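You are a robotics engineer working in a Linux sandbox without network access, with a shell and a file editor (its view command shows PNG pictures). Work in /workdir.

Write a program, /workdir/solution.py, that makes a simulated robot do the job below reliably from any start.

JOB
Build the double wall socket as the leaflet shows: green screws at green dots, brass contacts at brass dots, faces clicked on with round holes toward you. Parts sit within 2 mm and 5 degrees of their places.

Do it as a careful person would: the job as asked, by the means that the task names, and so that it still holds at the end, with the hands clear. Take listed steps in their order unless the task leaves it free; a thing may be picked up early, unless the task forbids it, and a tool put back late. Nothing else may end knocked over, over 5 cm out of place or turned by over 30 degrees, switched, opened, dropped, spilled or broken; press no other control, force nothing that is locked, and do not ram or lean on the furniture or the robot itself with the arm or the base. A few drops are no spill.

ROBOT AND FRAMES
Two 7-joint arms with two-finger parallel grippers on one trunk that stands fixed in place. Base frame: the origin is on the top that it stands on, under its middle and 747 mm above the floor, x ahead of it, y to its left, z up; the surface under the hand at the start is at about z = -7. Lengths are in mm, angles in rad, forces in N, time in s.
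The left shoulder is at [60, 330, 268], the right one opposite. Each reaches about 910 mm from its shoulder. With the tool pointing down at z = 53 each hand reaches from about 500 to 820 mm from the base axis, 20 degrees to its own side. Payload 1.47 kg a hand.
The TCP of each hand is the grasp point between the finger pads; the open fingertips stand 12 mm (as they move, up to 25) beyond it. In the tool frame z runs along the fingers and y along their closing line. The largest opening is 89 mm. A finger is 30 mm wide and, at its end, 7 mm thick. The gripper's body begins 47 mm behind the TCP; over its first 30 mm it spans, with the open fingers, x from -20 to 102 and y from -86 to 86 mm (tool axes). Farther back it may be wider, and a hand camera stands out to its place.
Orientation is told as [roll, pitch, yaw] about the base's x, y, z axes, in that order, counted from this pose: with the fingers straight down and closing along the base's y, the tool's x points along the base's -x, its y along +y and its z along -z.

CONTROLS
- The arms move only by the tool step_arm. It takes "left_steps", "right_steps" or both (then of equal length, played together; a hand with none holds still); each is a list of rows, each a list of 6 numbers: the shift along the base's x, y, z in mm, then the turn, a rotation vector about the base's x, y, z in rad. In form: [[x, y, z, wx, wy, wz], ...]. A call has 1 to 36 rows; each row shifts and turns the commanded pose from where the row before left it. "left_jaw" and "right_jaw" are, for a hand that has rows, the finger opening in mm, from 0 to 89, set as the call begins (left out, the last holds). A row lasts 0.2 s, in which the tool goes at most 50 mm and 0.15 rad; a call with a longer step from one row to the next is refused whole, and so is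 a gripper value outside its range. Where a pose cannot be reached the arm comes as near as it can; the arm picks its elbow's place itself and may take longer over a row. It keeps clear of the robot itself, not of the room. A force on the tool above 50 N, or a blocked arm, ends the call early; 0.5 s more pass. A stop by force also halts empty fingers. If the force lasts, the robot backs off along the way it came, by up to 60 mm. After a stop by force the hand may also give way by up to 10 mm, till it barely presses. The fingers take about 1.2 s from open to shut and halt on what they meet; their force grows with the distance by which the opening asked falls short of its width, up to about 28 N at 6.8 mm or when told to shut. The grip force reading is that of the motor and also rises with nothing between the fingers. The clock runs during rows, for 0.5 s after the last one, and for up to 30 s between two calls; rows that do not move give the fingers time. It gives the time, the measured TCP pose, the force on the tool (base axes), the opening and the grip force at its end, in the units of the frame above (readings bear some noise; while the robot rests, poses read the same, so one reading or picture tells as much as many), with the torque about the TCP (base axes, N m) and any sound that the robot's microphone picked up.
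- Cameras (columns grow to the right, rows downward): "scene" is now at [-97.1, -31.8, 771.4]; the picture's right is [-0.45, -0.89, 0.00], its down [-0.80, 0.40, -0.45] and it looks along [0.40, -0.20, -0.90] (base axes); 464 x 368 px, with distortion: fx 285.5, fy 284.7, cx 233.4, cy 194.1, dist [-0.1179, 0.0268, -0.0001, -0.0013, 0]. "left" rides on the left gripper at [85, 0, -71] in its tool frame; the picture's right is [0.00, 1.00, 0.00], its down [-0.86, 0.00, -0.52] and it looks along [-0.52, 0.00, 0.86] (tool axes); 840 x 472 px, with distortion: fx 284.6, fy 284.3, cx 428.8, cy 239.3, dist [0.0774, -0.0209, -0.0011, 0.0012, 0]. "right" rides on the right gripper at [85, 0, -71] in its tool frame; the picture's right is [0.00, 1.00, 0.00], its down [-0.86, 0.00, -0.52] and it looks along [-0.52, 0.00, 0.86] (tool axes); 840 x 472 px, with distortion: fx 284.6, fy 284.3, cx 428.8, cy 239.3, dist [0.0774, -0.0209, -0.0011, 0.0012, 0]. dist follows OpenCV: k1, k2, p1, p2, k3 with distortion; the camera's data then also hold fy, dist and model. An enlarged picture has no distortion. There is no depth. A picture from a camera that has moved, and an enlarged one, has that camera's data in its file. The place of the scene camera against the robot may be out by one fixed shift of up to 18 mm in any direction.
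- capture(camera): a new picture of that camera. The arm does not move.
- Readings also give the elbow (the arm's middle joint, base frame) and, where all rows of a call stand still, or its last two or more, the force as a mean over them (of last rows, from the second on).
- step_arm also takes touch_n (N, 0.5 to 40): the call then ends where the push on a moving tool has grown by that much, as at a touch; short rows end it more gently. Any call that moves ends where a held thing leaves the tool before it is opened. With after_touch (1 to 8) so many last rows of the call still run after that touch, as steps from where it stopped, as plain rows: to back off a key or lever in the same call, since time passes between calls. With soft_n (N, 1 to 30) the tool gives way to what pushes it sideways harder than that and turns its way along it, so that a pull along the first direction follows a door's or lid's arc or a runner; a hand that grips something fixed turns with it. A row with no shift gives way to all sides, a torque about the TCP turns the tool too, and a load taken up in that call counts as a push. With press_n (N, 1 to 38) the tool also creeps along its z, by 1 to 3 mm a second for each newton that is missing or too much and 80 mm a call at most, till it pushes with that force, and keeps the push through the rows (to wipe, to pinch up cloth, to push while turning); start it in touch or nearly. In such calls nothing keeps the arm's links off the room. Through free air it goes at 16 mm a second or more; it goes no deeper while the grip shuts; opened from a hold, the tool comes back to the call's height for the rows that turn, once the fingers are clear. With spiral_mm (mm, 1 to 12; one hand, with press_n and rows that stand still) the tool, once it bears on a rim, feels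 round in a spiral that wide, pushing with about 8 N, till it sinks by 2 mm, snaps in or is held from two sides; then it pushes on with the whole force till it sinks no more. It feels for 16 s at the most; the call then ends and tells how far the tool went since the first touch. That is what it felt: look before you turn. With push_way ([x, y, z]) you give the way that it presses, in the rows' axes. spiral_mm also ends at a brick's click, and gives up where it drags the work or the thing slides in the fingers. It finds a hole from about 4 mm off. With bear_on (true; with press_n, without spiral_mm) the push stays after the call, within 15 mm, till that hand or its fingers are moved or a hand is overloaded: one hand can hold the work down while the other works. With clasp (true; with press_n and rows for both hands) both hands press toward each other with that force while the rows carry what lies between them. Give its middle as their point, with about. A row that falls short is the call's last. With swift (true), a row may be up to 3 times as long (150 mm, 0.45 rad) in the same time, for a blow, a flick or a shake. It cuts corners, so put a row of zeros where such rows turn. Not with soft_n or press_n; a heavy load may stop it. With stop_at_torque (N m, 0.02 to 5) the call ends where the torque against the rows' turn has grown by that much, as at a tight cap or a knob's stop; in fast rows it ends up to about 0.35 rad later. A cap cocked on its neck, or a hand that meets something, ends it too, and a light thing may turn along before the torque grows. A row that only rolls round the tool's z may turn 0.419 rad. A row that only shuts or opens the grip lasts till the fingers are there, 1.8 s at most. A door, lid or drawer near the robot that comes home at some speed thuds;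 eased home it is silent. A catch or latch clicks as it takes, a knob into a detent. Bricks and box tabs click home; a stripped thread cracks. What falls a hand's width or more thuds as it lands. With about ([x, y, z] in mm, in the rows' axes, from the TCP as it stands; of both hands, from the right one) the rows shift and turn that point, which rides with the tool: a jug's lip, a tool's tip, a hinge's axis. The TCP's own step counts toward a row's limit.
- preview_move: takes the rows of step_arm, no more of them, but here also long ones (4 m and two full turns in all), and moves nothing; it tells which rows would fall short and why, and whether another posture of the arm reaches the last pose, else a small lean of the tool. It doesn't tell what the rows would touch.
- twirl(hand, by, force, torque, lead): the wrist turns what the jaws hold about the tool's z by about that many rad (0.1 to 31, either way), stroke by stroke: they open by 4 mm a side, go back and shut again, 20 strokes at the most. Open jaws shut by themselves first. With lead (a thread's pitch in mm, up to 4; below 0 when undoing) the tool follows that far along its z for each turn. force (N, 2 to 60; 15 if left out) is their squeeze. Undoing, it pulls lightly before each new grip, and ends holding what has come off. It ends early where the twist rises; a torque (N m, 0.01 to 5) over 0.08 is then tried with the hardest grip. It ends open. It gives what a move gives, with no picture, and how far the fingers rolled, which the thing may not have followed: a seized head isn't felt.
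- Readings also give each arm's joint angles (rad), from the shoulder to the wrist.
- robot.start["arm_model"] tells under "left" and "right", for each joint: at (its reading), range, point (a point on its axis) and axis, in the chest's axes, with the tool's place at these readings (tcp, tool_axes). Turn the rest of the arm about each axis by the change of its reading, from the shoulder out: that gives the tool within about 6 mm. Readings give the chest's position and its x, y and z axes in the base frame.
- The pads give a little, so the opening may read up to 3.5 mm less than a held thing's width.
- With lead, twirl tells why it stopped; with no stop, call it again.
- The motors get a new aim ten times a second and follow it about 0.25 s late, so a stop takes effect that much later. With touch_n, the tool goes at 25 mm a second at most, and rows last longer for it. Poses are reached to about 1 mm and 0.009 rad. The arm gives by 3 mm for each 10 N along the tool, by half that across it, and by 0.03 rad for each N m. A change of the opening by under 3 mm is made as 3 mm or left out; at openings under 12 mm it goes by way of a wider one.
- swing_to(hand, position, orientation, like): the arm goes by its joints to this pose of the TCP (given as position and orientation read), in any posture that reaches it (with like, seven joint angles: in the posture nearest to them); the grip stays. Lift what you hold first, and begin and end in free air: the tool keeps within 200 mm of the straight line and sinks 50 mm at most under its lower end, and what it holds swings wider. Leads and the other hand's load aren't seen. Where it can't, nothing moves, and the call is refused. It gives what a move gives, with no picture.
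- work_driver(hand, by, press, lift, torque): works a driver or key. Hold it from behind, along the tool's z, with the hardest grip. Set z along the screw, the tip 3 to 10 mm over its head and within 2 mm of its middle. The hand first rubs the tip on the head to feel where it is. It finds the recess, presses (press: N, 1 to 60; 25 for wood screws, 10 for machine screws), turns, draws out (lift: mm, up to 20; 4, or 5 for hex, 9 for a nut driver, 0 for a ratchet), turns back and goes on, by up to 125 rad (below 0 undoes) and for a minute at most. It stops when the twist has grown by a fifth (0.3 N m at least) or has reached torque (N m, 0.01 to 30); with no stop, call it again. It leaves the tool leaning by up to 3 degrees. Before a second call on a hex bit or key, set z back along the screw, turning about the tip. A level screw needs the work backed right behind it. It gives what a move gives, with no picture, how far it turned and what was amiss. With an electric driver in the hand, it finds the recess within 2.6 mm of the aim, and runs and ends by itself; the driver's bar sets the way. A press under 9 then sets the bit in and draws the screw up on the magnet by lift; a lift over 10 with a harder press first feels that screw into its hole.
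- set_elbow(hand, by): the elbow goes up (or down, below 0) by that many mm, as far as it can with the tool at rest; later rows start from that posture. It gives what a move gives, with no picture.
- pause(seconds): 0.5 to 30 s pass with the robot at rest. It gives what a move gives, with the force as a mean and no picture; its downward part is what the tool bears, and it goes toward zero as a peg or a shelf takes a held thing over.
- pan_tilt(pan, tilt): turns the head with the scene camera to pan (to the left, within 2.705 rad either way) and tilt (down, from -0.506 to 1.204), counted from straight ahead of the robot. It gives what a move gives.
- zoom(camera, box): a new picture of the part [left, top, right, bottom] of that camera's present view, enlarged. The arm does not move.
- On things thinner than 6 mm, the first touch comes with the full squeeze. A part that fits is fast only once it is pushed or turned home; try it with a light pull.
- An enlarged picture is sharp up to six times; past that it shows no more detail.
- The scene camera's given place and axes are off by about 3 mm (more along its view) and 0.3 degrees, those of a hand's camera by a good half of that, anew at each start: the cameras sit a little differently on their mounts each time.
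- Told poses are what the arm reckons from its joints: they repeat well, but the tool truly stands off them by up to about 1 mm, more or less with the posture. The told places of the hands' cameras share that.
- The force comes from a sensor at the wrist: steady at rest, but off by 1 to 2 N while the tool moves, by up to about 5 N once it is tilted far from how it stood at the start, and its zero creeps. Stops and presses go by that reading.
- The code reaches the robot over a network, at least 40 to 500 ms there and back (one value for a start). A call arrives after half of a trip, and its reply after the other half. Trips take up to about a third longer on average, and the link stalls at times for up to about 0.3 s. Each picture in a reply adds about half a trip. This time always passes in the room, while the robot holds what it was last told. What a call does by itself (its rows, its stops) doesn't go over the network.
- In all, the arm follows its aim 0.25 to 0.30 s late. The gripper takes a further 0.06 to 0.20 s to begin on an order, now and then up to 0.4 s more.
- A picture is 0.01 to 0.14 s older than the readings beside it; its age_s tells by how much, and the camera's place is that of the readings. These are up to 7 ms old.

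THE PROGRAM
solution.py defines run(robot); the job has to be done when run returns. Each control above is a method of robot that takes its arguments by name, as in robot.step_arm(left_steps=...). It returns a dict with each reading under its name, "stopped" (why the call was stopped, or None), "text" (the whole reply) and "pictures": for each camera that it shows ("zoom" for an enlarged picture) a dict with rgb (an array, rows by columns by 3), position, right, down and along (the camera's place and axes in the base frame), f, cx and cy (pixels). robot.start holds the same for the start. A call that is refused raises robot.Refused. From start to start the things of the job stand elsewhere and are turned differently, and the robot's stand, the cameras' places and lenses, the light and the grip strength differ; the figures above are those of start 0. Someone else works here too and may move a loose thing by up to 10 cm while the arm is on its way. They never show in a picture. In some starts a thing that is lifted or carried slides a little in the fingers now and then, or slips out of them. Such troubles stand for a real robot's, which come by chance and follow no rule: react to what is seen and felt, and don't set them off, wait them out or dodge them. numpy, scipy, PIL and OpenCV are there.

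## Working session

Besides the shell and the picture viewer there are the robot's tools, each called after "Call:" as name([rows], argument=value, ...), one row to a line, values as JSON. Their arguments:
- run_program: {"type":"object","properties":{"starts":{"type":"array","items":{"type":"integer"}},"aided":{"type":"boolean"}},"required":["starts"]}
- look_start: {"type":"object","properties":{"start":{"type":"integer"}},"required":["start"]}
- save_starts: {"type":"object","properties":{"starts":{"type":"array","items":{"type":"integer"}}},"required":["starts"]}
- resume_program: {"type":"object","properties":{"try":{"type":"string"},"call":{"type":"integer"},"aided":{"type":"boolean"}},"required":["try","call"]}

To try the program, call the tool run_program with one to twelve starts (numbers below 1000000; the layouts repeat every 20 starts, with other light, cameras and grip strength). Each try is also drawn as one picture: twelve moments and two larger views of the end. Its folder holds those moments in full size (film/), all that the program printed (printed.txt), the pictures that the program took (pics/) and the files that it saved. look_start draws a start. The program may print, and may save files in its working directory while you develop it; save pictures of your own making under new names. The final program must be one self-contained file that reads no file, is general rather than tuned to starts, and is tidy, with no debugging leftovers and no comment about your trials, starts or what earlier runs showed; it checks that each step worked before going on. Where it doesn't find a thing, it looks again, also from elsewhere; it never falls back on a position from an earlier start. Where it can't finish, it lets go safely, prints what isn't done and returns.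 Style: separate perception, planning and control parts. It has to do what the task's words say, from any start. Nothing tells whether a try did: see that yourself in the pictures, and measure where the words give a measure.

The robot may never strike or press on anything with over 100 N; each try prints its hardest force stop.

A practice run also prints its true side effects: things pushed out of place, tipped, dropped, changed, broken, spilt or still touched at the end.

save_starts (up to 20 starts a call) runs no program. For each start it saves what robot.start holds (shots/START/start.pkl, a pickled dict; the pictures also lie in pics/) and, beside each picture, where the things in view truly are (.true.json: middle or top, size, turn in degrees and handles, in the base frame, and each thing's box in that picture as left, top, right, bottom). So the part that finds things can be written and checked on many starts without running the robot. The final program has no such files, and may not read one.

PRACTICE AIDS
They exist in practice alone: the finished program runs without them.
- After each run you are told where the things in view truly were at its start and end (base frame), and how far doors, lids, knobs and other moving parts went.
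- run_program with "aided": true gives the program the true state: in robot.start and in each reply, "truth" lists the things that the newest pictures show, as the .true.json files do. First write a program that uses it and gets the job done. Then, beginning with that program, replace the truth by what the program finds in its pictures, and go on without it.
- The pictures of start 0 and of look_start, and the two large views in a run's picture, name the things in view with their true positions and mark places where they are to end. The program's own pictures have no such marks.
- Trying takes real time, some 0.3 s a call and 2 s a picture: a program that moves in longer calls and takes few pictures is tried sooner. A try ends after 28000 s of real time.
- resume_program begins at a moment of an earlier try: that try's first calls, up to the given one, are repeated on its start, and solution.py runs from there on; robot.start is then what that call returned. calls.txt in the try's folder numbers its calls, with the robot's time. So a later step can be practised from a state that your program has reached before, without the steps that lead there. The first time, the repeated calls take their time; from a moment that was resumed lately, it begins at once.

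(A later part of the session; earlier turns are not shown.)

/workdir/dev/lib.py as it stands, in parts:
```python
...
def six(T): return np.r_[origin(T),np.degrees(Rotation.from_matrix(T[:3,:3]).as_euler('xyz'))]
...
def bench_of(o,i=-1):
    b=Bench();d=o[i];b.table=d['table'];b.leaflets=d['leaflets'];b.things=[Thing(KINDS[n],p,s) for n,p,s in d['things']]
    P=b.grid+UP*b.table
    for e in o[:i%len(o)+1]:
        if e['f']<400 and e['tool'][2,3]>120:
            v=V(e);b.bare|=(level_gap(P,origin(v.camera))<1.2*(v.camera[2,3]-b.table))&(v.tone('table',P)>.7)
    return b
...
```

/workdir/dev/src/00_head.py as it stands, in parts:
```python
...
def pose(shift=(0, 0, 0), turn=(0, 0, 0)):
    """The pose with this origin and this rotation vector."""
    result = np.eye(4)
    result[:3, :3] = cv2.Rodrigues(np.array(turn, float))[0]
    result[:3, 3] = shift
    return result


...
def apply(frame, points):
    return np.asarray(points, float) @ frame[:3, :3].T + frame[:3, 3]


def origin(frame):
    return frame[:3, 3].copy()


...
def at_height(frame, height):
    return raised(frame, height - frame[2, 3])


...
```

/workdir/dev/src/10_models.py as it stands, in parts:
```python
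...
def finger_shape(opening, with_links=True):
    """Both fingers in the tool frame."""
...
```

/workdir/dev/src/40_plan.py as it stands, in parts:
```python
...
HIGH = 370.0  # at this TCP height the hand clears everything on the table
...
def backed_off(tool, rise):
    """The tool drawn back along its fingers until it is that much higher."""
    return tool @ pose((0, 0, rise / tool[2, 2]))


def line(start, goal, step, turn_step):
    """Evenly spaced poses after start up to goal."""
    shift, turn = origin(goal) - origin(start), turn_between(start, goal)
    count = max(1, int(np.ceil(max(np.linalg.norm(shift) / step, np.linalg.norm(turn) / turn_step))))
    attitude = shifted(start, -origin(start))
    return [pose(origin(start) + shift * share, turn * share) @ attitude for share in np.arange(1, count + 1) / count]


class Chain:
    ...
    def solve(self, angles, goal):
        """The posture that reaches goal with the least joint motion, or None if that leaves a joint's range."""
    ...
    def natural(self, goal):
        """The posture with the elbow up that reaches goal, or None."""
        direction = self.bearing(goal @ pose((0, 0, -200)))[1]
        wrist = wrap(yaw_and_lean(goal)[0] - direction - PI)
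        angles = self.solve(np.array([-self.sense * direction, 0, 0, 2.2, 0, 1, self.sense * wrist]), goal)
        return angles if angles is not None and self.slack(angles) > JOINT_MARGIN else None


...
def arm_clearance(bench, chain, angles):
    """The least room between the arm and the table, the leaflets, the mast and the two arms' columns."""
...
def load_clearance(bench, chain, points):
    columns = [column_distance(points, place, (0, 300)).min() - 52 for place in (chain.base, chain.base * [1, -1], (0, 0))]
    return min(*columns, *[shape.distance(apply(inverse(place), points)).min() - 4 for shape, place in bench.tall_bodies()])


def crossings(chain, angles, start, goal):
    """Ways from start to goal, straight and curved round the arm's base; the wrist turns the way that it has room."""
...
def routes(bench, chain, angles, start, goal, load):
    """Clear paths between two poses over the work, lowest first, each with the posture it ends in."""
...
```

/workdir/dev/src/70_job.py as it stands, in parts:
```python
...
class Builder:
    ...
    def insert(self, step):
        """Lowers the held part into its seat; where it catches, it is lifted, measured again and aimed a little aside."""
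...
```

View /workdir/start0/pics/000_scene.png

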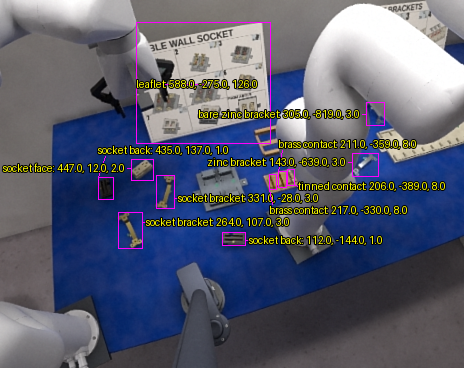

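View /workdir/runs/017_start10/film.png

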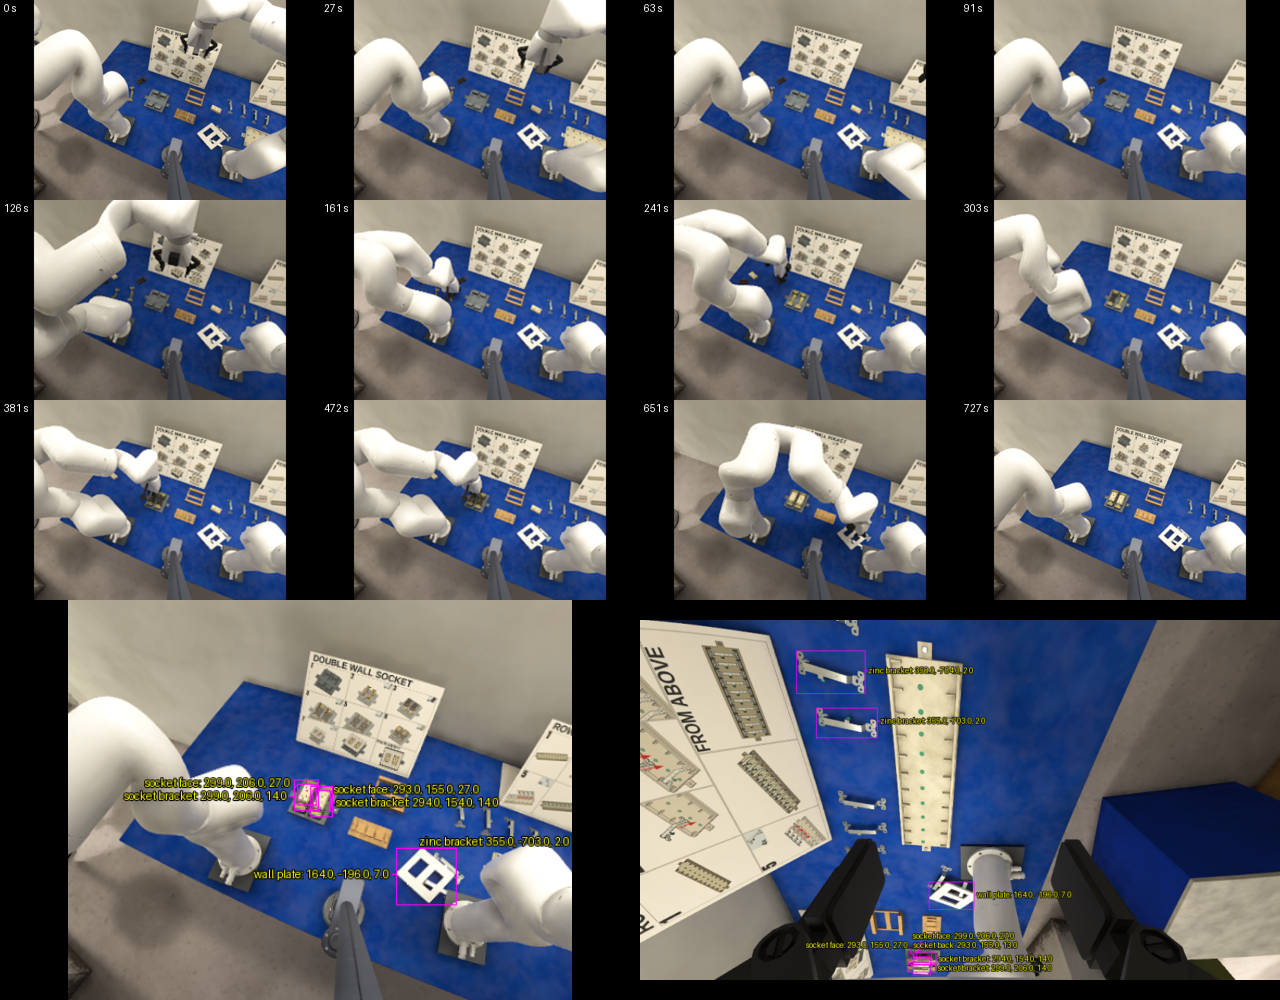

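```bash
cd /workdir/runs/017_start10; cat printed.txt; grep -v "  fit \|looks " log.txt | cut -c1-210 | sed -n 1,140p
```

```text
Setback: the fingers meet something over a wall plate.
Setback: the fingers meet something over a wall plate.
Setback: the fingers have missed a wall plate.
Setback: a wall plate lies otherwise than planned for.
Stopped: a wall plate could not be built in. Not built in: wall plate.
calls 340 views 88 real 675 cpu 24
   4    4.4 v-1  >survey
   4    4.4 v-1   >travel [119.87, 709.91, 370.0, 180.0, 0.0, 90.0]
   6    9.2 v-1   <travel True 
   7   10.4 v-1   >travel [340.0, -60.0, 350.0, 180.0, 0.0, 180.0]
   9   13.7 v-1   <travel True 
   9   13.7 v-1   >calibrate
  21   28.2 v3    <calibrate None [-0.26, -0.29, 3.19, 0.06, -0.03, -0.12]
  21   28.2 v3    >look_round None
  37   28.2 v19   >travel [270.0, -90.0, 350.0, 180.0, 0.0, 0.0]
  39   51.5 v19   <travel True 
  39   51.5 v19   >swing [270.0, -90.0, 350.0, 180.0, -0.0, -0.02] [ 0.9 -0.5  0.   2.2  0.   1.5  0.9]
  40   53.6 v19   <swing None tool [270.2, -90.4, 349.7, -0.11, -0.11, 179.79] off [0. 0. 0.] F [-0.2  0.   0.5] o 88.8
  40   53.6 v19   >look_round None
  44   53.6 v23   >travel [380.0, -400.0, 350.0, 180.0, 0.0, 0.0]
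  46   62.7 v23   <travel True 
  46   62.7 v23   >swing [380.0, -400.0, 350.0, -180.0, -0.0, 0.02] [-0.2 -0.5  0.   2.2  0.   1.5 -0.2]
  47   64.9 v23   <swing None tool [380.0, -399.4, 350.1, 0.29, 0.0, -179.79] off [0. 0. 0.] F [-0.2 -0.1  0.3] o 88.8
  47   64.9 v23   >look_round None
  53   64.9 v29   >travel [440.0, -330.0, 350.0, 180.0, 0.0, 90.0]
  55   76.3 v29   <travel True 
  55   76.3 v29   >look_round None
  62   76.3 v36   >travel [119.93, -710.09, 370.0, -180.0, 0.0, -90.0]
  64   90.5 v36   <travel True 
  65   91.8 v36   >travel [340.0, 60.0, 350.0, 180.0, 0.0, 180.0]
  68  101.7 v36   <travel True 
  68  101.7 v36   >calibrate
  80  115.6 v40   <calibrate None [-0.61, 0.04, 1.68, 0.03, 0.14, -0.0]
  80  115.6 v40   >look_round None
  82  115.6 v42   >travel [270.0, 90.0, 350.0, 180.0, 0.0, -0.0]
  84  126.5 v42   <travel True 
  84  126.5 v42   >swing [270.0, 90.0, 350.0, 180.0, 0.0, -0.02] [ 0.9 -0.5 -0.   2.2  0.   1.5  0.9]
  85  128.6 v42   <swing None tool [270.0, 90.1, 349.8, 0.23, 0.0, -179.79] off [0. 0. 0.] F [0.  0.2 0.1] o 88.8
  85  128.6 v42   >look_round None
  87  128.6 v44   >travel [380.0, 400.0, 350.0, 180.0, 0.0, -0.0]
  89  135.1 v44   <travel True 
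  89  135.1 v44   >swing [380.0, 400.0, 350.0, 180.0, -0.0, -0.02] [-0.2 -0.5  0.   2.2  0.   1.5 -0.2]
  90  137.3 v44   <swing None tool [380.6, 400.0, 349.7, 0.0, 0.11, 179.91] off [0. 0. 0.] F [-0.5 -0.2  0. ] o 88.8
  90  137.3 v44   >look_round None
  92  137.3 v46   >travel [440.0, 330.0, 350.0, -180.0, 0.0, -90.0]
  94  144.2 v46   <travel True 
  94  144.2 v46   >look_round None
  95  144.2 v47  <survey None table -8.1 missing [] leaflets [[460.0, -594.0, -6.0, 0.0, 0.0, -4.58], [454.0, -630.0, -8.13, 0.0, 0.0, -4.58], [496.0, 72.0, -8.13, 0.0, 0.0, -6.88], [502.0, 114.0, -8.13, 0.0, 0
        jig@[296.86, 181.74, 3.87, 0.0, -0.0, -5.22]
        tray@[248.58, -14.11, 1.22, -0.72, -3.38, 174.75]
        bracket@[290.44, 356.08, -7.55, 0.0, -0.0, 14.34]
        back@[416.25, 335.14, -7.62, 0.0, 0.0, -37.92]
        face@[350.93, -191.82, -8.96, -0.0, -0.0, 76.69]
        brass contact@[249.2, 0.19, 1.19, 3.52, -3.34, 175.24]
        brass contact@[252.07, 29.46, 1.67, 0.27, -3.1, 175.45]
        tinned contact@[244.4, -58.97, 1.06, -0.33, -3.31, 174.75]
        tinned contact@[246.85, -29.42, 0.64, -4.06, -3.36, 175.01]
        wall plate@[170.42, -189.24, 4.65, 10.95, 1.98, 140.72]
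        face@[398.9, 544.74, -9.65, -0.0, 0.0, -117.42]
        bracket@[244.66, 459.87, -9.09, -0.0, -0.0, 172.51]
        back@[327.19, 584.07, -9.36, 0.0, 0.0, 108.15]
  95  144.2 v47  >install bracket(0, 26.0, 0)
  95  144.2 v47   >attempt bracket(0, 26.0, 0)
  95  144.2 v47    >take left bracket@[290.44, 356.08, -7.55, 0.0, -0.0, 14.34] tool[293.56, 343.87, 20.63, 0.0, -0.0, 14.34] w4.6 o20.6 c-1.11 ->[299.23, 207.63, 3.87, 0.0, -0.0, -5.22]
  96  147.2 v47     >travel [293.56, 343.87, 72.63, 180.0, 0.0, -165.66]
  98  152.5 v47     <travel True 
  98  152.5 v47     >swing [293.6, 343.9, 72.6, 180.0, 0.02, -165.68] [-0.1 -0.6  0.   3.1  0.   0.7 -3. ]
  99  154.1 v47     <swing None tool [293.8, 343.9, 72.5, 0.11, 0.0, 14.61] off [0. 0. 0.] F [ 0.1 -0.1  0.1] o 20.5
  99  154.1 v47     >confirm bracket@[290.44, 356.08, -7.55, 0.0, -0.0, 14.34]
 100  154.1 v48     >settle [292.66, 342.83, 66.89, -180.0, 0.0, -165.49]
 101  157.3 v48     <settle None tool [292.2, 343.0, 67.2, 0.11, 0.0, 14.09] off [-0.25  0.1   0.15] F [ 0.  -0.2 -0.1] o 20.5
 101  157.3 v48     >feel . .
 102  161.1 v48     <feel False tool [292.4, 343.1, 18.8, 0.11, 0.0, 14.09] off [-0.25  0.3  -0.05] F [-0.2  0.1 -0.1] o 20.5
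 104  164.5 v48    >insert bracket(0, 26.0, 0)
 104  164.5 v48     >carry_over .
 104  164.5 v48      >travel [298.08, 195.08, 72.05, 180.0, 0.0, 174.78] (188, 3) .
 106  167.6 v48      <travel True 
 106  167.6 v48     <carry_over [299.23, 207.63, 3.87, 0.0, -0.0, -5.22] 
 107  167.6 v49     >measure_grip . bracket@[298.87, 207.19, 43.39, -0.11, 0.11, -5.61] [-0.0, 12.6, 28.18, 180.0, 0.0, 180.0]
 107  167.6 v49     <measure_grip [0.01, 12.5, 28.26, -179.86, 0.25, 179.98] 
 107  167.6 v49     >measure_work .
 107  167.6 v49     <measure_work None jig [295.77, 181.04, 2.12, 0.04, 0.05, -5.31] 
 107  167.6 v49     >settle [297.17, 194.51, 68.05, -179.9, -0.29, 174.67]
 108  170.6 v49     <settle None tool [296.7, 194.5, 68.2, -0.11, 0.11, -5.5] off [-0.23  0.    0.08] F [ 0.1 -0.2  0. ] o 4.9
 108  170.6 v49     >feel . .
 110  180.7 v49     <feel True tool [297.6, 194.4, 30.8, -0.11, 0.0, -5.5] off [ 0.47 -0.1   0.  ] F [ 0.2 -0.3  0.5] o 4.9
 110  180.7 v49     >let_go
 112  184.7 v49    >check bracket@[298.78, 206.79, 2.51, 0.02, -0.25, -5.48] bracket(0, 26.0, 0)
 113  184.7 v50     >measure_work .
 113  184.7 v50     <measure_work None jig [295.81, 180.83, 2.21, 0.03, 0.06, -5.31] 
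 113  184.7 v50    <check None bracket rel [0.62, 25.77, 0.2, -0.2, -0.13, -0.24]
 113  184.7 v50   <attempt True 
 113  184.7 v50  >install bracket(0, -26.0, 0)
 113  184.7 v50   >attempt bracket(0, -26.0, 0)
 113  184.7 v50    >take left bracket@[244.66, 459.87, -9.09, -0.0, -0.0, 172.51] tool[246.3, 472.36, 19.09, -0.0, -0.0, 172.51] w4.6 o20.6 c-1.11 ->[293.4, 154.94, 2.19, 0.03, 0.06, -5.31]
 114  187.1 v50     >travel [246.3, 472.36, 71.09, -180.0, 0.0, -7.49]
 116  194.0 v50     <travel True 
 116  194.0 v50     >swing [246.32, 472.4, 71.1, -179.99, -0.02, -7.48] [-0.7 -0.6  0.   3.   0.   0.6 -0.8]
 117  195.5 v50     <swing None tool [246.3, 472.3, 70.8, 0.0, 0.11, 172.69] off [0. 0. 0.] F [ 0.1 -0.4 -0.3] o 20.8
 117  195.5 v50     >confirm bracket@[244.66, 459.87, -9.09, -0.0, -0.0, 172.51]
 118  195.5 v51     >settle [245.9, 473.78, 66.79, 180.0, 0.0, -7.47]
 119  198.4 v51     <settle None tool [245.8, 474.5, 67.2, 0.11, 0.0, 172.17] off [-0.05  0.35  0.2 ] F [ 0.1 -0.5 -0.1] o 20.8
 119  198.4 v51     >feel . .
 120  202.3 v51     <feel False tool [245.7, 473.8, 18.7, 0.11, 0.0, 172.17] off [-0.15  0.05 -0.1 ] F [0.1 0.  0.2] o 20.8
 122  205.9 v51    >insert bracket(0, -26.0, 0)
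 122  205.9 v51     >carry_over .
 122  205.9 v51      >travel [292.26, 142.38, 72.08, 179.97, -0.06, 174.69] (188, 3) .
 124  212.8 v51      <travel True 
 124  212.8 v51     <carry_over [293.4, 154.94, 2.19, 0.03, 0.06, -5.31] 
 125  212.8 v52     >measure_grip . bracket@[293.11, 154.22, 43.67, -0.23, -0.29, -5.39] [0.0, 12.6, 28.18, -180.0, 0.0, -180.0]
 125  212.8 v52     <measure_grip [-0.02, 12.22, 28.53, -179.87, 0.25, -179.96] 
 125  212.8 v52     >measure_work .
 125  212.8 v52     <measure_work None jig [295.72, 180.64, 2.18, -0.18, 0.06, -5.35] brac[0.65, 25.94]
 125  212.8 v52     >settle [292.31, 142.73, 68.1, -179.69, -0.31, 174.69]
 126  215.7 v52     <settle None tool [292.4, 142.5, 68.0, -0.29, 0.17, -5.39] off [ 0.03 -0.12 -0.05] F [ 0.  -0.5 -0.4] o 4.9
 126  215.7 v52     >feel . .
 128  225.6 v52     <feel True tool [292.7, 142.4, 30.5, -0.29, 0.11, -5.39] off [ 0.43 -0.32  0.  ] F [ 0.  -0.5 -0.2] o 4.9
 128  225.6 v52     >let_go
 130  229.6 v52    >check bracket@[293.8, 154.43, 1.91, -0.16, -0.14, -5.43] bracket(0, -26.0, 0)
 131  229.6 v53     >measure_work .
 131  229.6 v53     <measure_work None jig [295.68, 180.73, 2.35, -0.17, 0.09, -5.3] brac[0.63, 25.9]
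 131  229.6 v53    <check None bracket rel [0.41, -26.59, 0.01, 0.02, -0.16, -0.05]
 131  229.6 v53   <attempt True 
 131  229.6 v53  >install back(0, 26.0, 1.5)
 131  229.6 v53   >attempt back(0, 26.0, 1.5)
 131  229.6 v53    >take left back@[416.25, 335.14, -7.62, 0.0, 0.0, -37.92] tool[416.25, 335.14, 20.05, 0.0, 0.0, -37.92] w34 o44.0 c-1.88 ->[298.71, 206.46, 3.77, -0.17, 0.09, -5.56]
 132  232.2 v53     >travel [416.25, 335.14, 72.05, 180.0, -0.0, 142.08]
 135  243.6 v53     <travel True 
 135  243.6 v53     >swing [416.27, 335.12, 72.1, 179.99, 0.02, 142.06] [-0.  -0.1  0.   2.6  0.   0.6  2.5]
 136  245.3 v53     <swing None tool [415.9, 335.0, 72.4, 0.0, 0.0, -38.1] off [0. 0. 0.] F [ 0.  -0.4 -0.1] o 44.0
 136  245.3 v53     >confirm back@[416.25, 335.14, -7.62, 0.0, 0.0, -37.92]
 137  245.3 v54     >settle [415.03, 333.58, 66.27, -180.0, 0.0, 141.89]
 138  248.6 v54     <settle None tool [415.0, 333.8, 65.5, 0.0, 0.0, -38.1] off [ 0.   0.1 -0.4] F [ 0.1 -0.4  0. ] o 44.0
 138  248.6 v54     >feel . .
 139  252.7 v54     <feel False tool [415.2, 333.7, 18.5, 0.0, 0.0, -38.1] off [0.2 0.1 0.2] F [ 0.1 -0.3 -0.3] o 44.0
 141  256.4 v54    >insert back(0, 26.0, 1.5)
 141  256.4 v54     >carry_over .
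 141  256.4 v54      >travel [298.76, 206.53, 71.64, -179.83, -0.09, 174.44] (140, 3) .
 144  267.8 v54      <travel True 
 144  267.8 v54      >swing [298.8, 206.5, 71.6, -179.86, -0.08, 174.45] [ 0.5 -0.4 -0.   2.9  0.   0.6 -2.8]
 145  269.6 v54      <swing None tool [298.2, 206.9, 71.5, -0.4, 0.0, -5.5] off [0. 0. 0.] F [-0.1 -0.2 -0.6] o 34.0
 145  269.6 v54     <carry_over [298.71, 206.46, 3.77, -0.17, 0.09, -5.56] 
 146  269.6 v55     >measure_grip . back@[298.18, 206.71, 43.83, -0.4, 0.0, -5.5] [0.0, 0.0, 27.67, 180.0, 0.0, 180.0]
 146  269.6 v55     <measure_grip [-0.45, -0.44, 27.92, -179.99, 0.13, -180.0] 
 146  269.6 v55     >measure_work .
 146  269.6 v55     <measure_work None jig [295.89, 180.72, 2.27, 0.06, 0.11, -5.31] brac[0.66, 25.77] brac[0.5, -26.95]
```

```bash
cd /workdir/runs/; for s in 10 12 19; do echo == $s; grep -A400 ">install brass contact(0, 31" 017_start$s/log.txt | grep "<check\|<measure_grip\|<measure_work\|<feel True\|>install\|!" | cut -c18-250 | sed 's/None jig \[[^]]*\]//' | head -48; done
```

```text
== 10
>install brass contact(0, 31.4, 5.4)
   <measure_grip [-0.04, -0.3, 36.16, 179.33, -0.73, -179.83] 
   <measure_work  brac[0.66, 25.66] back[0.9, 25.71] brac[0.75, -26.82] back[1.06, -26.29]
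   <feel True tool [299.6, 211.7, 46.3, 1.03, -0.23, -5.27] off [ 0.51  0.16 -0.  ] F [ 0.3 -0.1  0.1] o 4.1
   <measure_work  brac[0.96, 25.59] back[1.5, 25.66] brac[0.74, -26.82] back[1.04, -26.27]
  <check None brass contact rel [1.09, 31.26, 6.35, 0.31, 0.46, -0.17]
>install brass contact(0, -20.6, 5.4)
   <measure_grip [-0.33, 0.02, 35.87, 179.99, -1.64, -179.85] 
   <measure_work  brac[0.97, 25.75] back[1.61, 25.66] bras[1.33, 31.0] brac[0.73, -26.71] back[1.05, -26.27]
   <feel True tool [293.9, 160.0, 45.7, 0.11, -1.2, -5.39] off [ 0.45 -0.15  0.  ] F [-0.1 -0.2  0.1] o 4.1
   <measure_work  brac[0.99, 25.76] back[1.6, 25.65] bras[1.33, 31.0] brac[0.49, -26.61] back[-0.08, -25.3]
  <check None brass contact rel [0.48, -19.97, 5.19, -0.14, -0.59, -0.0]
>install tinned contact(0, 20.6, 5.4)
   <measure_grip [0.39, 0.15, 36.61, -179.62, -2.51, -179.91] 
   <measure_work  brac[1.01, 25.66] back[1.58, 25.62] bras[0.49, -20.17] bras[1.18, 31.26] brac[0.49, -26.72] back[-0.09, -25.31]
   <feel True tool [297.9, 201.3, 49.7, -0.4, -2.23, -5.33] off [-0.22  0.2   0.  ] F [-0.3 -0.5  0.3] o 4.1
   <measure_work  brac[1.02, 25.67] back[1.23, 26.53] bras[0.46, -20.16] bras[1.04, 31.8] brac[0.5, -26.73] back[-0.08, -25.33]
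  <check None tinned contact rel [1.09, 21.04, 5.3, -0.1, -0.57, -0.05]
>install tinned contact(0, -31.4, 5.4)
   <measure_grip [-0.6, -0.56, 35.76, 179.24, -0.68, -179.91] 
   <measure_work  brac[1.01, 25.72] back[1.25, 26.7] bras[0.38, -19.93] bras[1.13, 31.45] tinn[1.06, 21.18] brac[0.48, -26.54] back[-0.12, -25.31]
   <feel True tool [292.0, 150.3, 47.9, 0.52, -0.63, -5.44] off [-0.02 -0.12  0.  ] F [ 0.3 -0.4  0.1] o 4.1
   <measure_work  brac[0.96, 25.72] back[1.24, 26.69] bras[0.39, -20.88] bras[1.13, 31.47] tinn[1.05, 21.19] brac[0.49, -26.65] back[0.25, -26.21]
  <check None tinned contact rel [-0.09, -31.4, 5.91, 0.21, 0.2, 0.09]
>install face(0, 26.0, 14.3)
   <measure_grip [0.51, -0.28, 27.72, -179.94, 0.23, -179.88] 
   <measure_work  brac[1.05, 25.6] back[1.24, 26.55] bras[0.65, -21.36] bras[1.13, 31.47] tinn[0.24, -31.43] tinn[1.05, 21.19] brac[0.58, -26.91] back[0.38, -26.44]
   <feel True tool [300.8, 206.6, 50.5, 0.0, 0.29, -5.39] off [ 0.85 -0.35  0.01] F [ 0.3 -0.7  0.3] o 34.0
   <measure_grip [0.34, -0.19, 27.98, -179.97, 0.17, -179.89] 
   <measure_work  brac[1.02, 25.55] back[1.22, 26.54] bras[0.75, -21.38] bras[1.13, 31.47] tinn[0.29, -31.46] tinn[1.05, 21.19] brac[0.59, -26.93] back[0.4, -26.47]
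   <feel True tool [300.3, 206.5, 45.7, 0.0, 0.29, -5.39] off [ 0.45 -0.26 -0.  ] F [ 0.2 -0.6  0.8] o 34.0
   <feel True tool [300.2, 206.0, 62.8, 0.0, 0.29, -5.39] off [ 0.35 -0.36  0.  ] F [ 0.1 -0.6  1.2] o 14.0
   <measure_work  brac[0.98, 25.48] back[1.22, 26.54] bras[0.68, -21.29] bras[1.13, 31.47] tinn[0.23, -31.4] tinn[1.05, 21.19] brac[0.5, -26.88] back[0.35, -26.4]
  <check None face rel [1.57, 25.49, 14.56, 0.0, -0.35, -0.1]
>install face(0, -26.0, 14.3)
   <measure_grip [-0.08, 0.08, 27.3, -179.8, 0.52, -179.89] 
   <measure_work  brac[0.92, 25.73] back[1.22, 26.54] bras[0.68, -21.29] bras[1.13, 31.47] tinn[0.23, -31.4] tinn[1.05, 21.19] face[1.72, 25.84] brac[0.48, -26.72] back[0.31, -26.34]
   <feel True tool [294.8, 154.0, 45.5, -0.69, 1.09, -5.21] off [ 0.5  -0.69  0.01] F [ 0.2 -0.4  1.3] o 34.0
   <feel True tool [295.0, 153.7, 63.3, -0.63, 1.09, -5.21] off [ 0.2  -0.39  0.  ] F [ 0.4 -0.8  0.2] o 14.0
   <measure_work  brac[1.02, 25.62] back[1.8, 25.84] bras[0.68, -21.29] bras[1.13, 31.47] tinn[0.23, -31.4] tinn[1.05, 21.19] face[1.66, 25.55] brac[0.84, -26.63] back[0.31, -26.34]
  <check None face rel [0.39, -26.39, 14.33, 0.11, -0.56, -0.24]
>install wall plate(0, 0, 26.2)
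   <feel True tool [172.1, -184.3, 32.0, 11.06, 2.29, 140.43] off [-0.26 -0.48  0.11] F [ 0.3 -1.1  0.7] o 35.1
   !take the fingers meet something over a wall plate
  !attempt the fingers meet something over a wall plate
   <feel True tool [173.4, -184.4, 32.1, -10.71, -2.12, -39.48] off [ 0.32 -0.09 -0.01] F [ 0.3 -1.   0.9] o 35.1
   !take the fingers meet something over a wall plate
  !attempt the fingers meet something over a wall plate
== 12
>install brass contact(0, 31.4, 5.4)
   <measure_grip [-0.48, 0.07, 36.41, 179.73, 0.88, 0.18] 
   <measure_work  back[-0.1, 26.62] brac[-0.02, 26.09] brac[-0.82, -26.29] back[-0.31, -26.16]
   <feel True tool [334.4, 252.9, 52.0, -0.4, -0.97, 170.68] off [ 0.2  -0.04 -0.  ] F [0.1 0.4 0.8] o 4.0
   <measure_work  back[-0.09, 25.75] brac[-0.01, 25.99] brac[-0.87, -26.3] back[-0.32, -26.16]
  <check None brass contact rel [0.07, 31.19, 5.79, 0.33, 0.02, -0.09]
>install brass contact(0, -20.6, 5.4)
   <measure_grip [-1.17, -0.12, 35.54, -179.69, -1.4, 179.94] 
   <measure_work  back[0.1, 25.71] bras[-0.08, 31.18] brac[0.14, 26.07] brac[-0.46, -26.17] back[-0.18, -26.18]
   <feel True tool [324.1, 201.5, 53.4, -0.63, -1.49, -8.48] off [ 0.6  -0.18 -0.  ] F [0.2 0.7 0.7] o 4.0
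   <measure_work  back[0.08, 25.69] bras[-0.09, 31.17] brac[0.17, 26.07] brac[0.87, -26.1] back[0.77, -26.41]
  <check None brass contact rel [0.5, -20.83, 7.07, 0.21, 0.89, 0.36]
>install tinned contact(0, 20.6, 5.4)
   <measure_grip [0.33, 0.19, 36.31, -179.94, 0.96, 179.96] 
   <measure_work  back[0.02, 25.72] bras[0.67, -20.39] bras[-0.15, 31.36] brac[0.15, 25.99] brac[1.01, -26.29] back[1.56, -26.39]
   <feel True tool [333.3, 241.4, 53.3, 0.17, 1.09, -8.71] off [ 0.39 -0.03 -0.  ] F [0.2 0.  0.2] o 4.0
   <measure_work  back[0.2, 26.74] bras[0.77, -20.44] bras[-0.1, 31.8] brac[0.33, 25.99] brac[1.01, -26.26] back[1.55, -26.4]
  <check None tinned contact rel [0.06, 21.63, 6.13, 0.06, -0.1, -0.01]
>install tinned contact(0, -31.4, 5.4)
   <measure_grip [-0.37, -0.03, 35.32, -179.82, -1.94, 179.91] 
   <measure_work  back[0.3, 26.72] bras[0.74, -20.9] bras[0.02, 31.71] tinn[0.1, 21.44] brac[0.38, 26.07] brac[0.98, -26.15] back[1.51, -26.39]
   <feel True tool [323.6, 190.6, 55.8, -0.57, -2.23, -9.0] off [-0.25  0.3   0.  ] F [-0.1  0.3  0.1] o 4.0
   <measure_work  back[0.31, 26.7] bras[0.73, -20.29] bras[-0.01, 31.72] tinn[0.08, 21.44] brac[0.36, 26.07] brac[0.9, -26.07] back[0.46, -25.45]
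  <check None tinned contact rel [0.74, -30.97, 5.09, -0.18, -0.94, -0.11]
>install face(0, 26.0, 14.3)
    !confirm a face is no longer where it was
   !take a face is no longer where it was
  !attempt a face is no longer where it was
    <measure_grip [1.01, -0.06, 26.17, -179.91, 0.18, 179.85] 
    <feel True tool [121.1, 69.4, 23.4, 0.0, 0.0, -9.17] off [ 0.09 -0.56  0.  ] F [-0.1  0.7  0.8] o 21.6
    !confirm a face is no longer where it was
   !take a face is no longer where it was
  !attempt a face is no longer where it was
    <measure_grip [-0.24, -0.21, 26.33, -179.86, 0.01, 179.97] 
    <feel True tool [260.0, 430.6, 23.5, 0.11, 0.23, -9.4] off [0.17 0.35 0.  ] F [0.3 0.3 0.7] o 21.6
   !stage there is no way to take a face
  !attempt there is no way to take a face
   !stage there is no way to take a face
  !attempt there is no way to take a face
 !install a face could not be built in
== 19
>install brass contact(0, 31.4, 5.4)
   <measure_grip [0.19, -0.13, 36.55, 179.54, 0.36, 179.79] 
   <measure_work  brac[0.02, -26.51] back[0.45, 26.23] brac[0.38, 26.06] back[0.04, -26.53]
   <feel True tool [308.6, -78.7, 58.9, 1.2, 0.4, 3.78] off [ 0.35 -0.3   0.  ] F [0.2 0.  0.6] o 4.0
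   <measure_grip [0.18, -0.06, 36.47, 179.19, 0.41, 179.67] 
   <measure_work  brac[0.05, -26.52] back[0.48, 26.12] brac[0.36, 26.03] back[0.07, -26.54]
   <feel True tool [308.6, -78.8, 58.8, 1.2, 0.52, 3.21] off [ 0.28 -0.1   0.  ] F [-0.2 -0.3  0.9] o 4.0
   <measure_grip [-0.04, -0.09, 36.57, 178.93, 0.49, 179.76] 
   <measure_work  brac[0.03, -26.51] back[0.51, 26.1] brac[0.35, 26.01] back[0.05, -26.55]
   <feel True tool [309.2, -78.9, 58.8, 1.66, 0.29, 3.78] off [ 0.24 -0.15 -0.  ] F [-0.2  0.4  0.7] o 4.0
   <measure_grip [-0.15, -0.02, 36.77, 179.1, -0.19, 179.77] 
   <measure_work  brac[0.04, -26.51] back[0.66, 25.83] brac[0.34, 26.04] back[0.06, -26.55]
   <feel True tool [306.8, -79.4, 48.6, 1.6, 0.0, 3.67] off [-0.55 -0.29  0.  ] F [-1.2  0.1  0.6] o 4.0
   <measure_work  brac[0.05, -26.48] back[1.32, 25.78] brac[0.92, 26.19] back[0.05, -26.53]
  <check None brass contact rel [1.0, 31.39, 6.48, 0.48, 0.63, 0.0]
>install brass contact(0, -20.6, 5.4)
   <measure_grip [-0.14, 0.21, 36.38, 179.58, 0.26, -179.99] 
   <measure_work  brac[0.01, -26.32] back[1.38, 25.74] brac[0.96, 26.33] back[-0.01, -26.51] bras[1.17, 31.07]
   <feel True tool [310.7, -131.5, 49.2, 0.63, 0.52, 4.13] off [-0.04 -0.23 -0.  ] F [0.3 0.  0.8] o 4.0
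   <measure_work  brac[1.1, -26.41] back[1.38, 25.74] brac[0.98, 26.31] back[1.47, -26.48] bras[1.21, 31.08]
  <check None brass contact rel [0.6, -21.11, 6.97, 0.53, 0.89, 0.33]
>install tinned contact(0, 20.6, 5.4)
   <measure_grip [-0.14, 0.26, 36.78, 179.51, -0.15, 179.96] 
   <measure_work  brac[1.22, -26.59] back[1.39, 25.73] brac[0.96, 26.17] back[1.61, -26.56] bras[1.11, 31.34] bras[0.67, -20.72]
   <feel True tool [309.2, -90.2, 58.7, 0.97, 0.11, 3.72] off [-0.01 -0.21  0.  ] F [-0.1  0.2  0. ] o 4.0
   <measure_grip [-0.62, -0.02, 36.95, 179.04, -0.96, 179.77] 
   <measure_work  brac[1.22, -26.59] back[1.5, 25.61] brac[1.04, 26.18] back[1.62, -26.58] bras[1.17, 31.09] bras[0.7, -20.73]
   <feel True tool [307.1, -90.5, 55.9, 1.38, -0.8, 3.72] off [-1.4  -0.36 -0.  ] F [-2.1  0.5  1.9] o 4.0
   <measure_grip [-0.99, -0.18, 37.28, 179.13, -1.71, 179.75] 
   <measure_work  brac[1.23, -26.6] back[1.52, 25.77] brac[1.04, 26.11] back[1.62, -26.59] bras[1.23, 31.2] bras[0.63, -20.75]
   <feel True tool [307.0, -90.0, 55.9, 1.32, -1.32, 3.72] off [-1.06  0.01 -0.  ] F [-2.3  0.6  1.5] o 4.0
   <measure_grip [-1.18, -0.01, 37.13, 178.77, -2.32, 179.74] 
   <measure_work  brac[1.23, -26.6] back[1.48, 25.91] brac[1.04, 26.18] back[1.63, -26.59] bras[1.26, 31.36] bras[0.63, -20.74]
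   <feel True tool [306.1, -90.3, 50.0, 1.49, -2.29, 3.21] off [-0.5  -0.49  0.  ] F [-1.2 -0.6  0.5] o 4.0
   <measure_work  brac[1.24, -26.57] back[1.35, 26.58] brac[0.95, 26.33] back[1.61, -26.59] bras[1.2, 31.62] bras[0.61, -20.77]
  <check None tinned contact rel [1.45, 21.45, 6.04, 0.42, 0.16, -0.45]
>install tinned contact(0, -31.4, 5.4)
   <measure_grip [0.11, -0.18, 36.66, 179.63, -0.03, 179.92] 
   <measure_work  brac[1.2, -26.39] back[1.4, 26.6] brac[0.98, 26.44] back[1.56, -26.49] bras[1.32, 31.33] bras[0.52, -20.82] tinn[1.53, 21.29]
   <feel True tool [313.2, -142.6, 57.8, 0.17, 0.23, 3.5] off [ 0.5  -0.05 -0.  ] F [-0.3 -0.3  0.5] o 4.0
   <measure_grip [-0.01, -0.31, 36.48, 179.59, 0.71, 179.88] 
   <measure_work  brac[1.18, -26.38] back[1.41, 26.59] brac[0.96, 26.43] back[1.58, -26.48] bras[1.34, 31.31] bras[0.6, -21.14] tinn[1.52, 21.29]
   <feel True tool [313.1, -142.7, 58.1, 0.29, 0.69, 3.04] off [ 0.15 -0.33 -0.  ] F [-0.2  0.   0.6] o 4.0
   <measure_grip [0.11, -0.31, 36.79, 179.29, 1.12, 179.97] 
   <measure_work  brac[1.12, -26.4] back[1.41, 26.6] brac[0.98, 26.44] back[1.44, -26.53] bras[1.39, 31.34] bras[0.49, -21.12] tinn[1.52, 21.31]
   <feel True tool [314.0, -142.6, 58.3, 0.4, 1.2, 3.5] off [ 0.27 -0.21  0.  ] F [-0.3 -0.4  0.1] o 4.0
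   <measure_grip [-0.09, -0.02, 36.99, 179.44, 0.26, 179.91] 
   <measure_work  brac[1.17, -26.29] back[1.41, 26.6] brac[0.96, 26.44] back[1.55, -26.38] bras[1.4, 31.32] bras[0.48, -21.11] tinn[1.58, 21.29]
```

```bash
cd /workdir/runs/017_start10; grep -n "install tinned" log.txt | head; sed -n 218,232p calls.txt | cut -c1-260
```

```text
417: 209  424.2 v67  >install tinned contact(0, 20.6, 5.4)
472: 228  469.7 v71  >install tinned contact(0, -31.4, 5.4)
218 445.1 s step_arm
219 447.1 s step_arm
220 447.6 s preview_move
221 454.0 s step_arm
222 455.8 s swing_to
223 456.3 s zoom
224 459.1 s step_arm
225 466.0 s step_arm
226 467.8 s step_arm
227 469.7 s step_arm
228 470.2 s zoom
229 472.3 s step_arm
230 472.8 s preview_move
231 479.2 s step_arm
232 481.1 s swing_to
```

```bash
cd /workdir/runs/017_start3; grep -v "  fit \|looks " log.txt | grep -A45 "<survey" | cut -c1-230 | tail -34; cd ../017_start12;  grep -v "  fit \|looks " log.txt | grep -A25 "install face" | cut -c1-230
```

```text
        face@[140.99, -400.78, -10.89, -0.0, -0.0, -155.85]
        face@[366.18, 458.95, -11.35, 0.0, -0.0, 92.03]
  86  116.0 v36  >install bracket(0, 26.0, 0)
  86  116.0 v36   >attempt bracket(0, 26.0, 0)
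  86  116.0 v36    >stage wall plate@[228.85, -412.63, 7.99, -0.0, 0.0, 138.72] [296.4, 48.8, 26.92, 0.0, 0.0, 11.59]
  86  116.0 v36     >take right wall plate@[228.85, -412.63, 7.99, -0.0, 0.0, 138.72] tool[224.07, -408.43, 37.13, -0.0, -15.0, 138.72] w21.4 o35.4 c-0.64 ->[110.0, -140.0, -11.28, 0.0, 0.0, -33.41]
  86  116.0 v36      >travel [120.0, 710.2, 370.0, 180.0, 0.0, 90.0]
  88  123.8 v36      <travel True 
  89  125.6 v36      >travel [234.54, -417.62, 89.13, -180.0, 15.0, -41.28]
  91  129.5 v36      <travel True 
  91  129.5 v36      >confirm wall plate@[228.85, -412.63, 7.99, -0.0, 0.0, 138.72]
  92  129.5 v37      >settle [233.8, -417.17, 86.76, -180.0, 15.0, -41.33]
  93  131.5 v37      <settle None tool [233.0, -417.5, 87.2, 0.0, -15.18, 138.6] off [-0.4  -0.15  0.2 ] F [ 0.4 -0.3 -0.4] o 36.0
  93  131.5 v37      >feel . .
  94  135.3 v37      <feel False tool [223.9, -409.3, 39.0, 0.0, -15.18, 138.6] off [-0.2  -0.65  0.2 ] F [ 0.6  0.  -0.3] o 36.0
  96  138.7 v37     >lay_down .
  96  138.7 v37      >carry_over .
  96  138.7 v37       >travel [115.31, -143.5, 69.86, 180.0, 15.0, 146.59] (56, 3) .
  98  145.2 v37       <travel True 
  98  145.2 v37       >swing [115.3, -143.55, 69.9, -179.99, 14.98, 146.57] [ 1.5 -0.6  0.   3.1 -0.3  0.8 -0.9]
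  99  146.6 v37       <swing None tool [115.3, -143.4, 70.2, 0.11, -15.01, -33.4] off [0. 0. 0.] F [-0.2 -0.3 -0.9] o 21.6
  99  146.6 v37      <carry_over [110.0, -140.0, -11.28, 0.0, 0.0, -33.41] 
 100  146.6 v38      >measure_grip . wall plate@[110.02, -139.86, 41.06, 0.11, -0.01, -33.37] [13.69, 0.0, 26.5, 180.0, -15.0, -180.0]
 100  146.6 v38      <measure_grip [13.77, 0.09, 26.7, 179.59, -16.5, 179.93] 
 100  146.6 v38      >feel . . .
 101  152.6 v38      <feel True tool [114.1, -143.5, 19.1, 0.29, -16.39, -33.58] off [-0.48 -0.1   0.01] F [ 0.1 -0.9  0.2] o 21.6
 101  152.6 v38      >let_go
 103  155.7 v38    >take right bracket@[274.41, 214.45, -10.72, 0.0, -0.0, 22.51] tool[279.23, 202.81, 17.46, 0.0, -0.0, 22.51] w4.6 o20.6 c-1.06 ->[291.18, 74.27, 0.72, 0.0, 0.0, 11.59]
 104  157.0 v38     >travel [279.23, 202.81, 69.46, 180.0, 0.0, -157.49]
 104  157.0 v38     <travel False 
 104  157.0 v38     !take the right hand finds no way to a bracket
 104  157.0 v38    !attempt the right hand finds no way to a bracket
 104  157.0 v38   >free_hand
 106  160.4 v38   >attempt bracket(0, 26.0, 0)
 254  477.4 v73  >install face(0, 26.0, 14.3)
 254  477.4 v73   >attempt face(0, 26.0, 14.3)
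 254  477.4 v73    >take left face@[290.68, 584.32, -2.77, -0.0, -0.0, -178.28] tool[290.68, 584.32, 24.4, 0.0, 0.0, 1.72] w34 o44.0 c-1.88 ->[333.38, 247.45, 23.0, -0.25, -0.06, -9.13]
 255  479.7 v73     >travel [290.68, 584.32, 76.4, 180.0, -0.0, -178.28]
 258  496.1 v73     <travel True 
 258  496.1 v73     >swing [290.65, 584.3, 76.4, 179.98, -0.02, -178.29] [-0.8 -0.1 -0.   2.7 -0.   0.6  2.3]
 259  498.1 v73     <swing None tool [290.2, 584.0, 76.5, 0.0, 0.11, 1.72] off [0. 0. 0.] F [-0.3  0.2  0.5] o 43.9
 259  498.1 v73     >confirm face@[290.68, 584.32, -2.77, -0.0, -0.0, -178.28]
 261  498.1 v75      !confirm a face is no longer where it was
 261  498.1 v75     !take a face is no longer where it was
 261  498.1 v75    !attempt a face is no longer where it was
 261  498.1 v75   >free_hand
 263  502.6 v75   >attempt face(0, 26.0, 14.3)
 263  502.6 v75    >stage wall plate@[199.36, -122.72, 8.3, 0.27, 12.07, 55.0] [328.88, 221.5, 35.01, -0.25, -0.06, -9.08]
 263  502.6 v75     >take left wall plate@[199.36, -122.72, 8.3, 0.27, 12.07, 55.0] tool[202.65, -118.24, 34.31, 0.27, 12.07, 55.0] w21.4 o35.4 c-1.83 ->[120.0, 70.0, -2.58, 0.0, 0.0, -9.08]
 264  504.5 v75      >travel [209.24, -109.27, 86.31, 179.73, -12.07, -125.0]
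 267  518.5 v75      <travel True 
 267  518.5 v75      >confirm wall plate@[199.36, -122.72, 8.3, 0.27, 12.07, 55.0]
 268  518.5 v76      >settle [207.58, -110.09, 82.98, 179.97, -11.97, -125.0]
 269  520.8 v76      <settle None tool [207.8, -109.8, 82.5, 0.29, 11.69, 54.77] off [ 0.1   0.15 -0.25] F [0.  0.2 0.4] o 34.8
 269  520.8 v76      >feel . .
 270  524.6 v76      <feel False tool [201.6, -118.8, 34.9, 0.17, 11.8, 54.72] off [-0.1  -0.35 -0.05] F [0.  0.2 0.4] o 34.8
 272  527.8 v76     >lay_down .
 272  527.8 v76      >carry_over .
 272  527.8 v76       >travel [120.0, 70.0, 76.01, 180.0, 0.0, 170.92] (56, 3) .
 274  531.9 v76       <travel True 
```

```bash
cd /workdir/dev; cat > /tmp/t1.py <<'E'
import sys; sys.path.insert(0,'/workdir/dev')
from lib import *
o=load('017_start3');b=bench_of(o);ch=CH['right']
print([six(p) for p in b.leaflets])
start=pose((124,-150,90),Rotation.from_euler('xyz',[180,16.4,146.57],degrees=True).as_rotvec())
goal=pose((279.23,202.81,69.46),Rotation.from_euler('xyz',[180,0,-157.49],degrees=True).as_rotvec())
q=ch.natural(start);print(q,ch.low,ch.high,ch.natural(goal),arm_clearance(b,ch,q))
load=finger_shape(20,False).corners
for level in (None,190.,HIGH):
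    ends=[t if level is None else at_height(t,max(level,t[2,3])) for t in (start,goal)]
    for cr in crossings(ch,q,*ends):
        path=[*line(start,ends[0],60,.3),*cr,*line(cr[-1],goal,60,.3)];a=q;why='ok'
        for i,t in enumerate(path):
            a2=ch.solve(a,t)
            if a2 is None: why=f'ik {i} {a}';break
            a=a2
            if arm_clearance(b,ch,a)<0: why=f'clear {i} {arm_clearance(b,ch,a):.0f} {a}';break
            if load_clearance(b,ch,apply(t,load))<0: why=f'load {i}';break
        print(level,len(path),why,origin(t))
E
python3 /tmp/t1.py
```

```text
[array([ 676.  , -666.  ,   -6.  ,    0.  ,    0.  ,   11.46]), array([424.  , 192.  ,  -6.  ,   0.  ,   0.  ,  -6.88]), array([ 382.  , -744.  ,  -11.28,    0.  ,    0.  ,   11.46])]
[ 1.46 -0.73  0.04  3.07 -0.28  0.96 -0.9 ] [-3.05 -2.02 -3.05 -0.05 -3.05 -1.66 -3.05] [3.05 2.06 3.05 3.16 3.05 3.11 3.05] [ 1.18  0.54  0.    1.77 -0.    0.82 -2.35] 30.660975305941648
None 12 ok [279.23 202.81  69.46]
None 12 ok [279.23 202.81  69.46]
None 12 ok [279.23 202.81  69.46]
None 12 ok [279.23 202.81  69.46]
190.0 15 ok [279.23 202.81  69.46]
190.0 15 ok [279.23 202.81  69.46]
190.0 15 ok [279.23 202.81  69.46]
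190.0 15 ok [279.23 202.81  69.46]
370.0 21 ok [279.23 202.81  69.46]
370.0 21 ok [279.23 202.81  69.46]
370.0 21 ok [279.23 202.81  69.46]
370.0 21 ok [279.23 202.81  69.46]
```

```bash
cd /workdir/dev; cat >> /tmp/t1.py <<'E'
print('---')
t0=o[-1]['tool'];print(six(t0),len(o))
low=at_height(t0,19.1);start=backed_off(low,71);print(six(start));q=ch.solve(ch.natural(t0),start);print(q,arm_clearance(b,ch,q))
print(len(list(routes(b,ch,q,start,goal,load))))
print(load_clearance(b,ch,apply(start,load)),load_clearance(b,ch,apply(goal,load)))
E
python3 /tmp/t1.py | sed -n '/---/,$p'; grep -v "  fit \|looks " ../runs/017_start3/log.txt | tail -32 | cut -c1-200
```

```text
---
[ 115.3  -143.4    70.2   179.89   15.01  146.6 ] 39
[  99.32 -133.04   90.1   179.89   15.01  146.6 ]
[ 1.53 -0.66  0.07  3.02 -0.22  0.93 -0.84] 7.630335233439908
0
91.97544475114552 128.93025
 101  152.6 v38      >let_go
 103  155.7 v38    >take right bracket@[274.41, 214.45, -10.72, 0.0, -0.0, 22.51] tool[279.23, 202.81, 17.46, 0.0, -0.0, 22.51] w4.6 o20.6 c-1.06 ->[291.18, 74.27, 0.72, 0.0, 0.0, 11.59]
 104  157.0 v38     >travel [279.23, 202.81, 69.46, 180.0, 0.0, -157.49]
 104  157.0 v38     <travel False 
 104  157.0 v38     !take the right hand finds no way to a bracket
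 104  157.0 v38    !attempt the right hand finds no way to a bracket
 104  157.0 v38   >free_hand
 106  160.4 v38   >attempt bracket(0, 26.0, 0)
 106  160.4 v38    >take right bracket@[274.41, 214.45, -10.72, 0.0, -0.0, 22.51] tool[279.23, 202.81, 17.46, -0.0, 0.0, -157.49] w4.6 o20.6 c-1.06 ->[291.18, 74.27, 0.72, 0.0, 0.0, 11.59]
 107  161.4 v38     >travel [279.23, 202.81, 69.46, -180.0, -0.0, 22.51]
 107  161.4 v38     <travel False 
 107  161.4 v38     !take the right hand finds no way to a bracket
 107  161.4 v38    !attempt the right hand finds no way to a bracket
 107  161.4 v38   >free_hand
 109  164.9 v38   >attempt bracket(0, 26.0, 0)
 109  164.9 v38    >take right bracket@[238.35, 326.04, -9.28, -0.0, -0.0, -167.7] tool[235.66, 338.35, 18.9, -0.0, -0.0, -167.7] w4.6 o20.6 c-0.88 ->[291.18, 74.27, 0.72, 0.0, 0.0, 11.59]
 110  165.9 v38     >travel [235.66, 338.35, 70.9, -180.0, 0.0, 12.3]
 110  165.9 v38     <travel False 
 110  165.9 v38     !take the right hand finds no way to a bracket
 110  165.9 v38    !attempt the right hand finds no way to a bracket
 110  165.9 v38   >free_hand
 112  169.3 v38   >attempt bracket(0, 26.0, 0)
 112  169.3 v38    >take right bracket@[238.35, 326.04, -9.28, -0.0, -0.0, -167.7] tool[235.66, 338.35, 18.9, 0.0, 0.0, 12.3] w4.6 o20.6 c-0.88 ->[291.18, 74.27, 0.72, 0.0, 0.0, 11.59]
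 113  170.3 v38     >travel [235.66, 338.35, 70.9, 180.0, -0.0, -167.7]
 113  170.3 v38     <travel False 
 113  170.3 v38     !take the right hand finds no way to a bracket
 113  170.3 v38    !attempt the right hand finds no way to a bracket
 113  170.3 v38   !install a bracket could not be built in
 113  170.3 v38  >free_hand
 115  173.8 v38  >travel [120.0, -709.8, 370.0, -180.0, 0.0, -90.0]
 117  181.4 v38  <travel True 
 117  181.4 v38  {'capture': 1.6744458675384521, 'step_arm': 86.48625898361206, 'preview_move': 4.775820016860962, 'zoom': 43.018099784851074, 'swing_to': 7.251346826553345}
```

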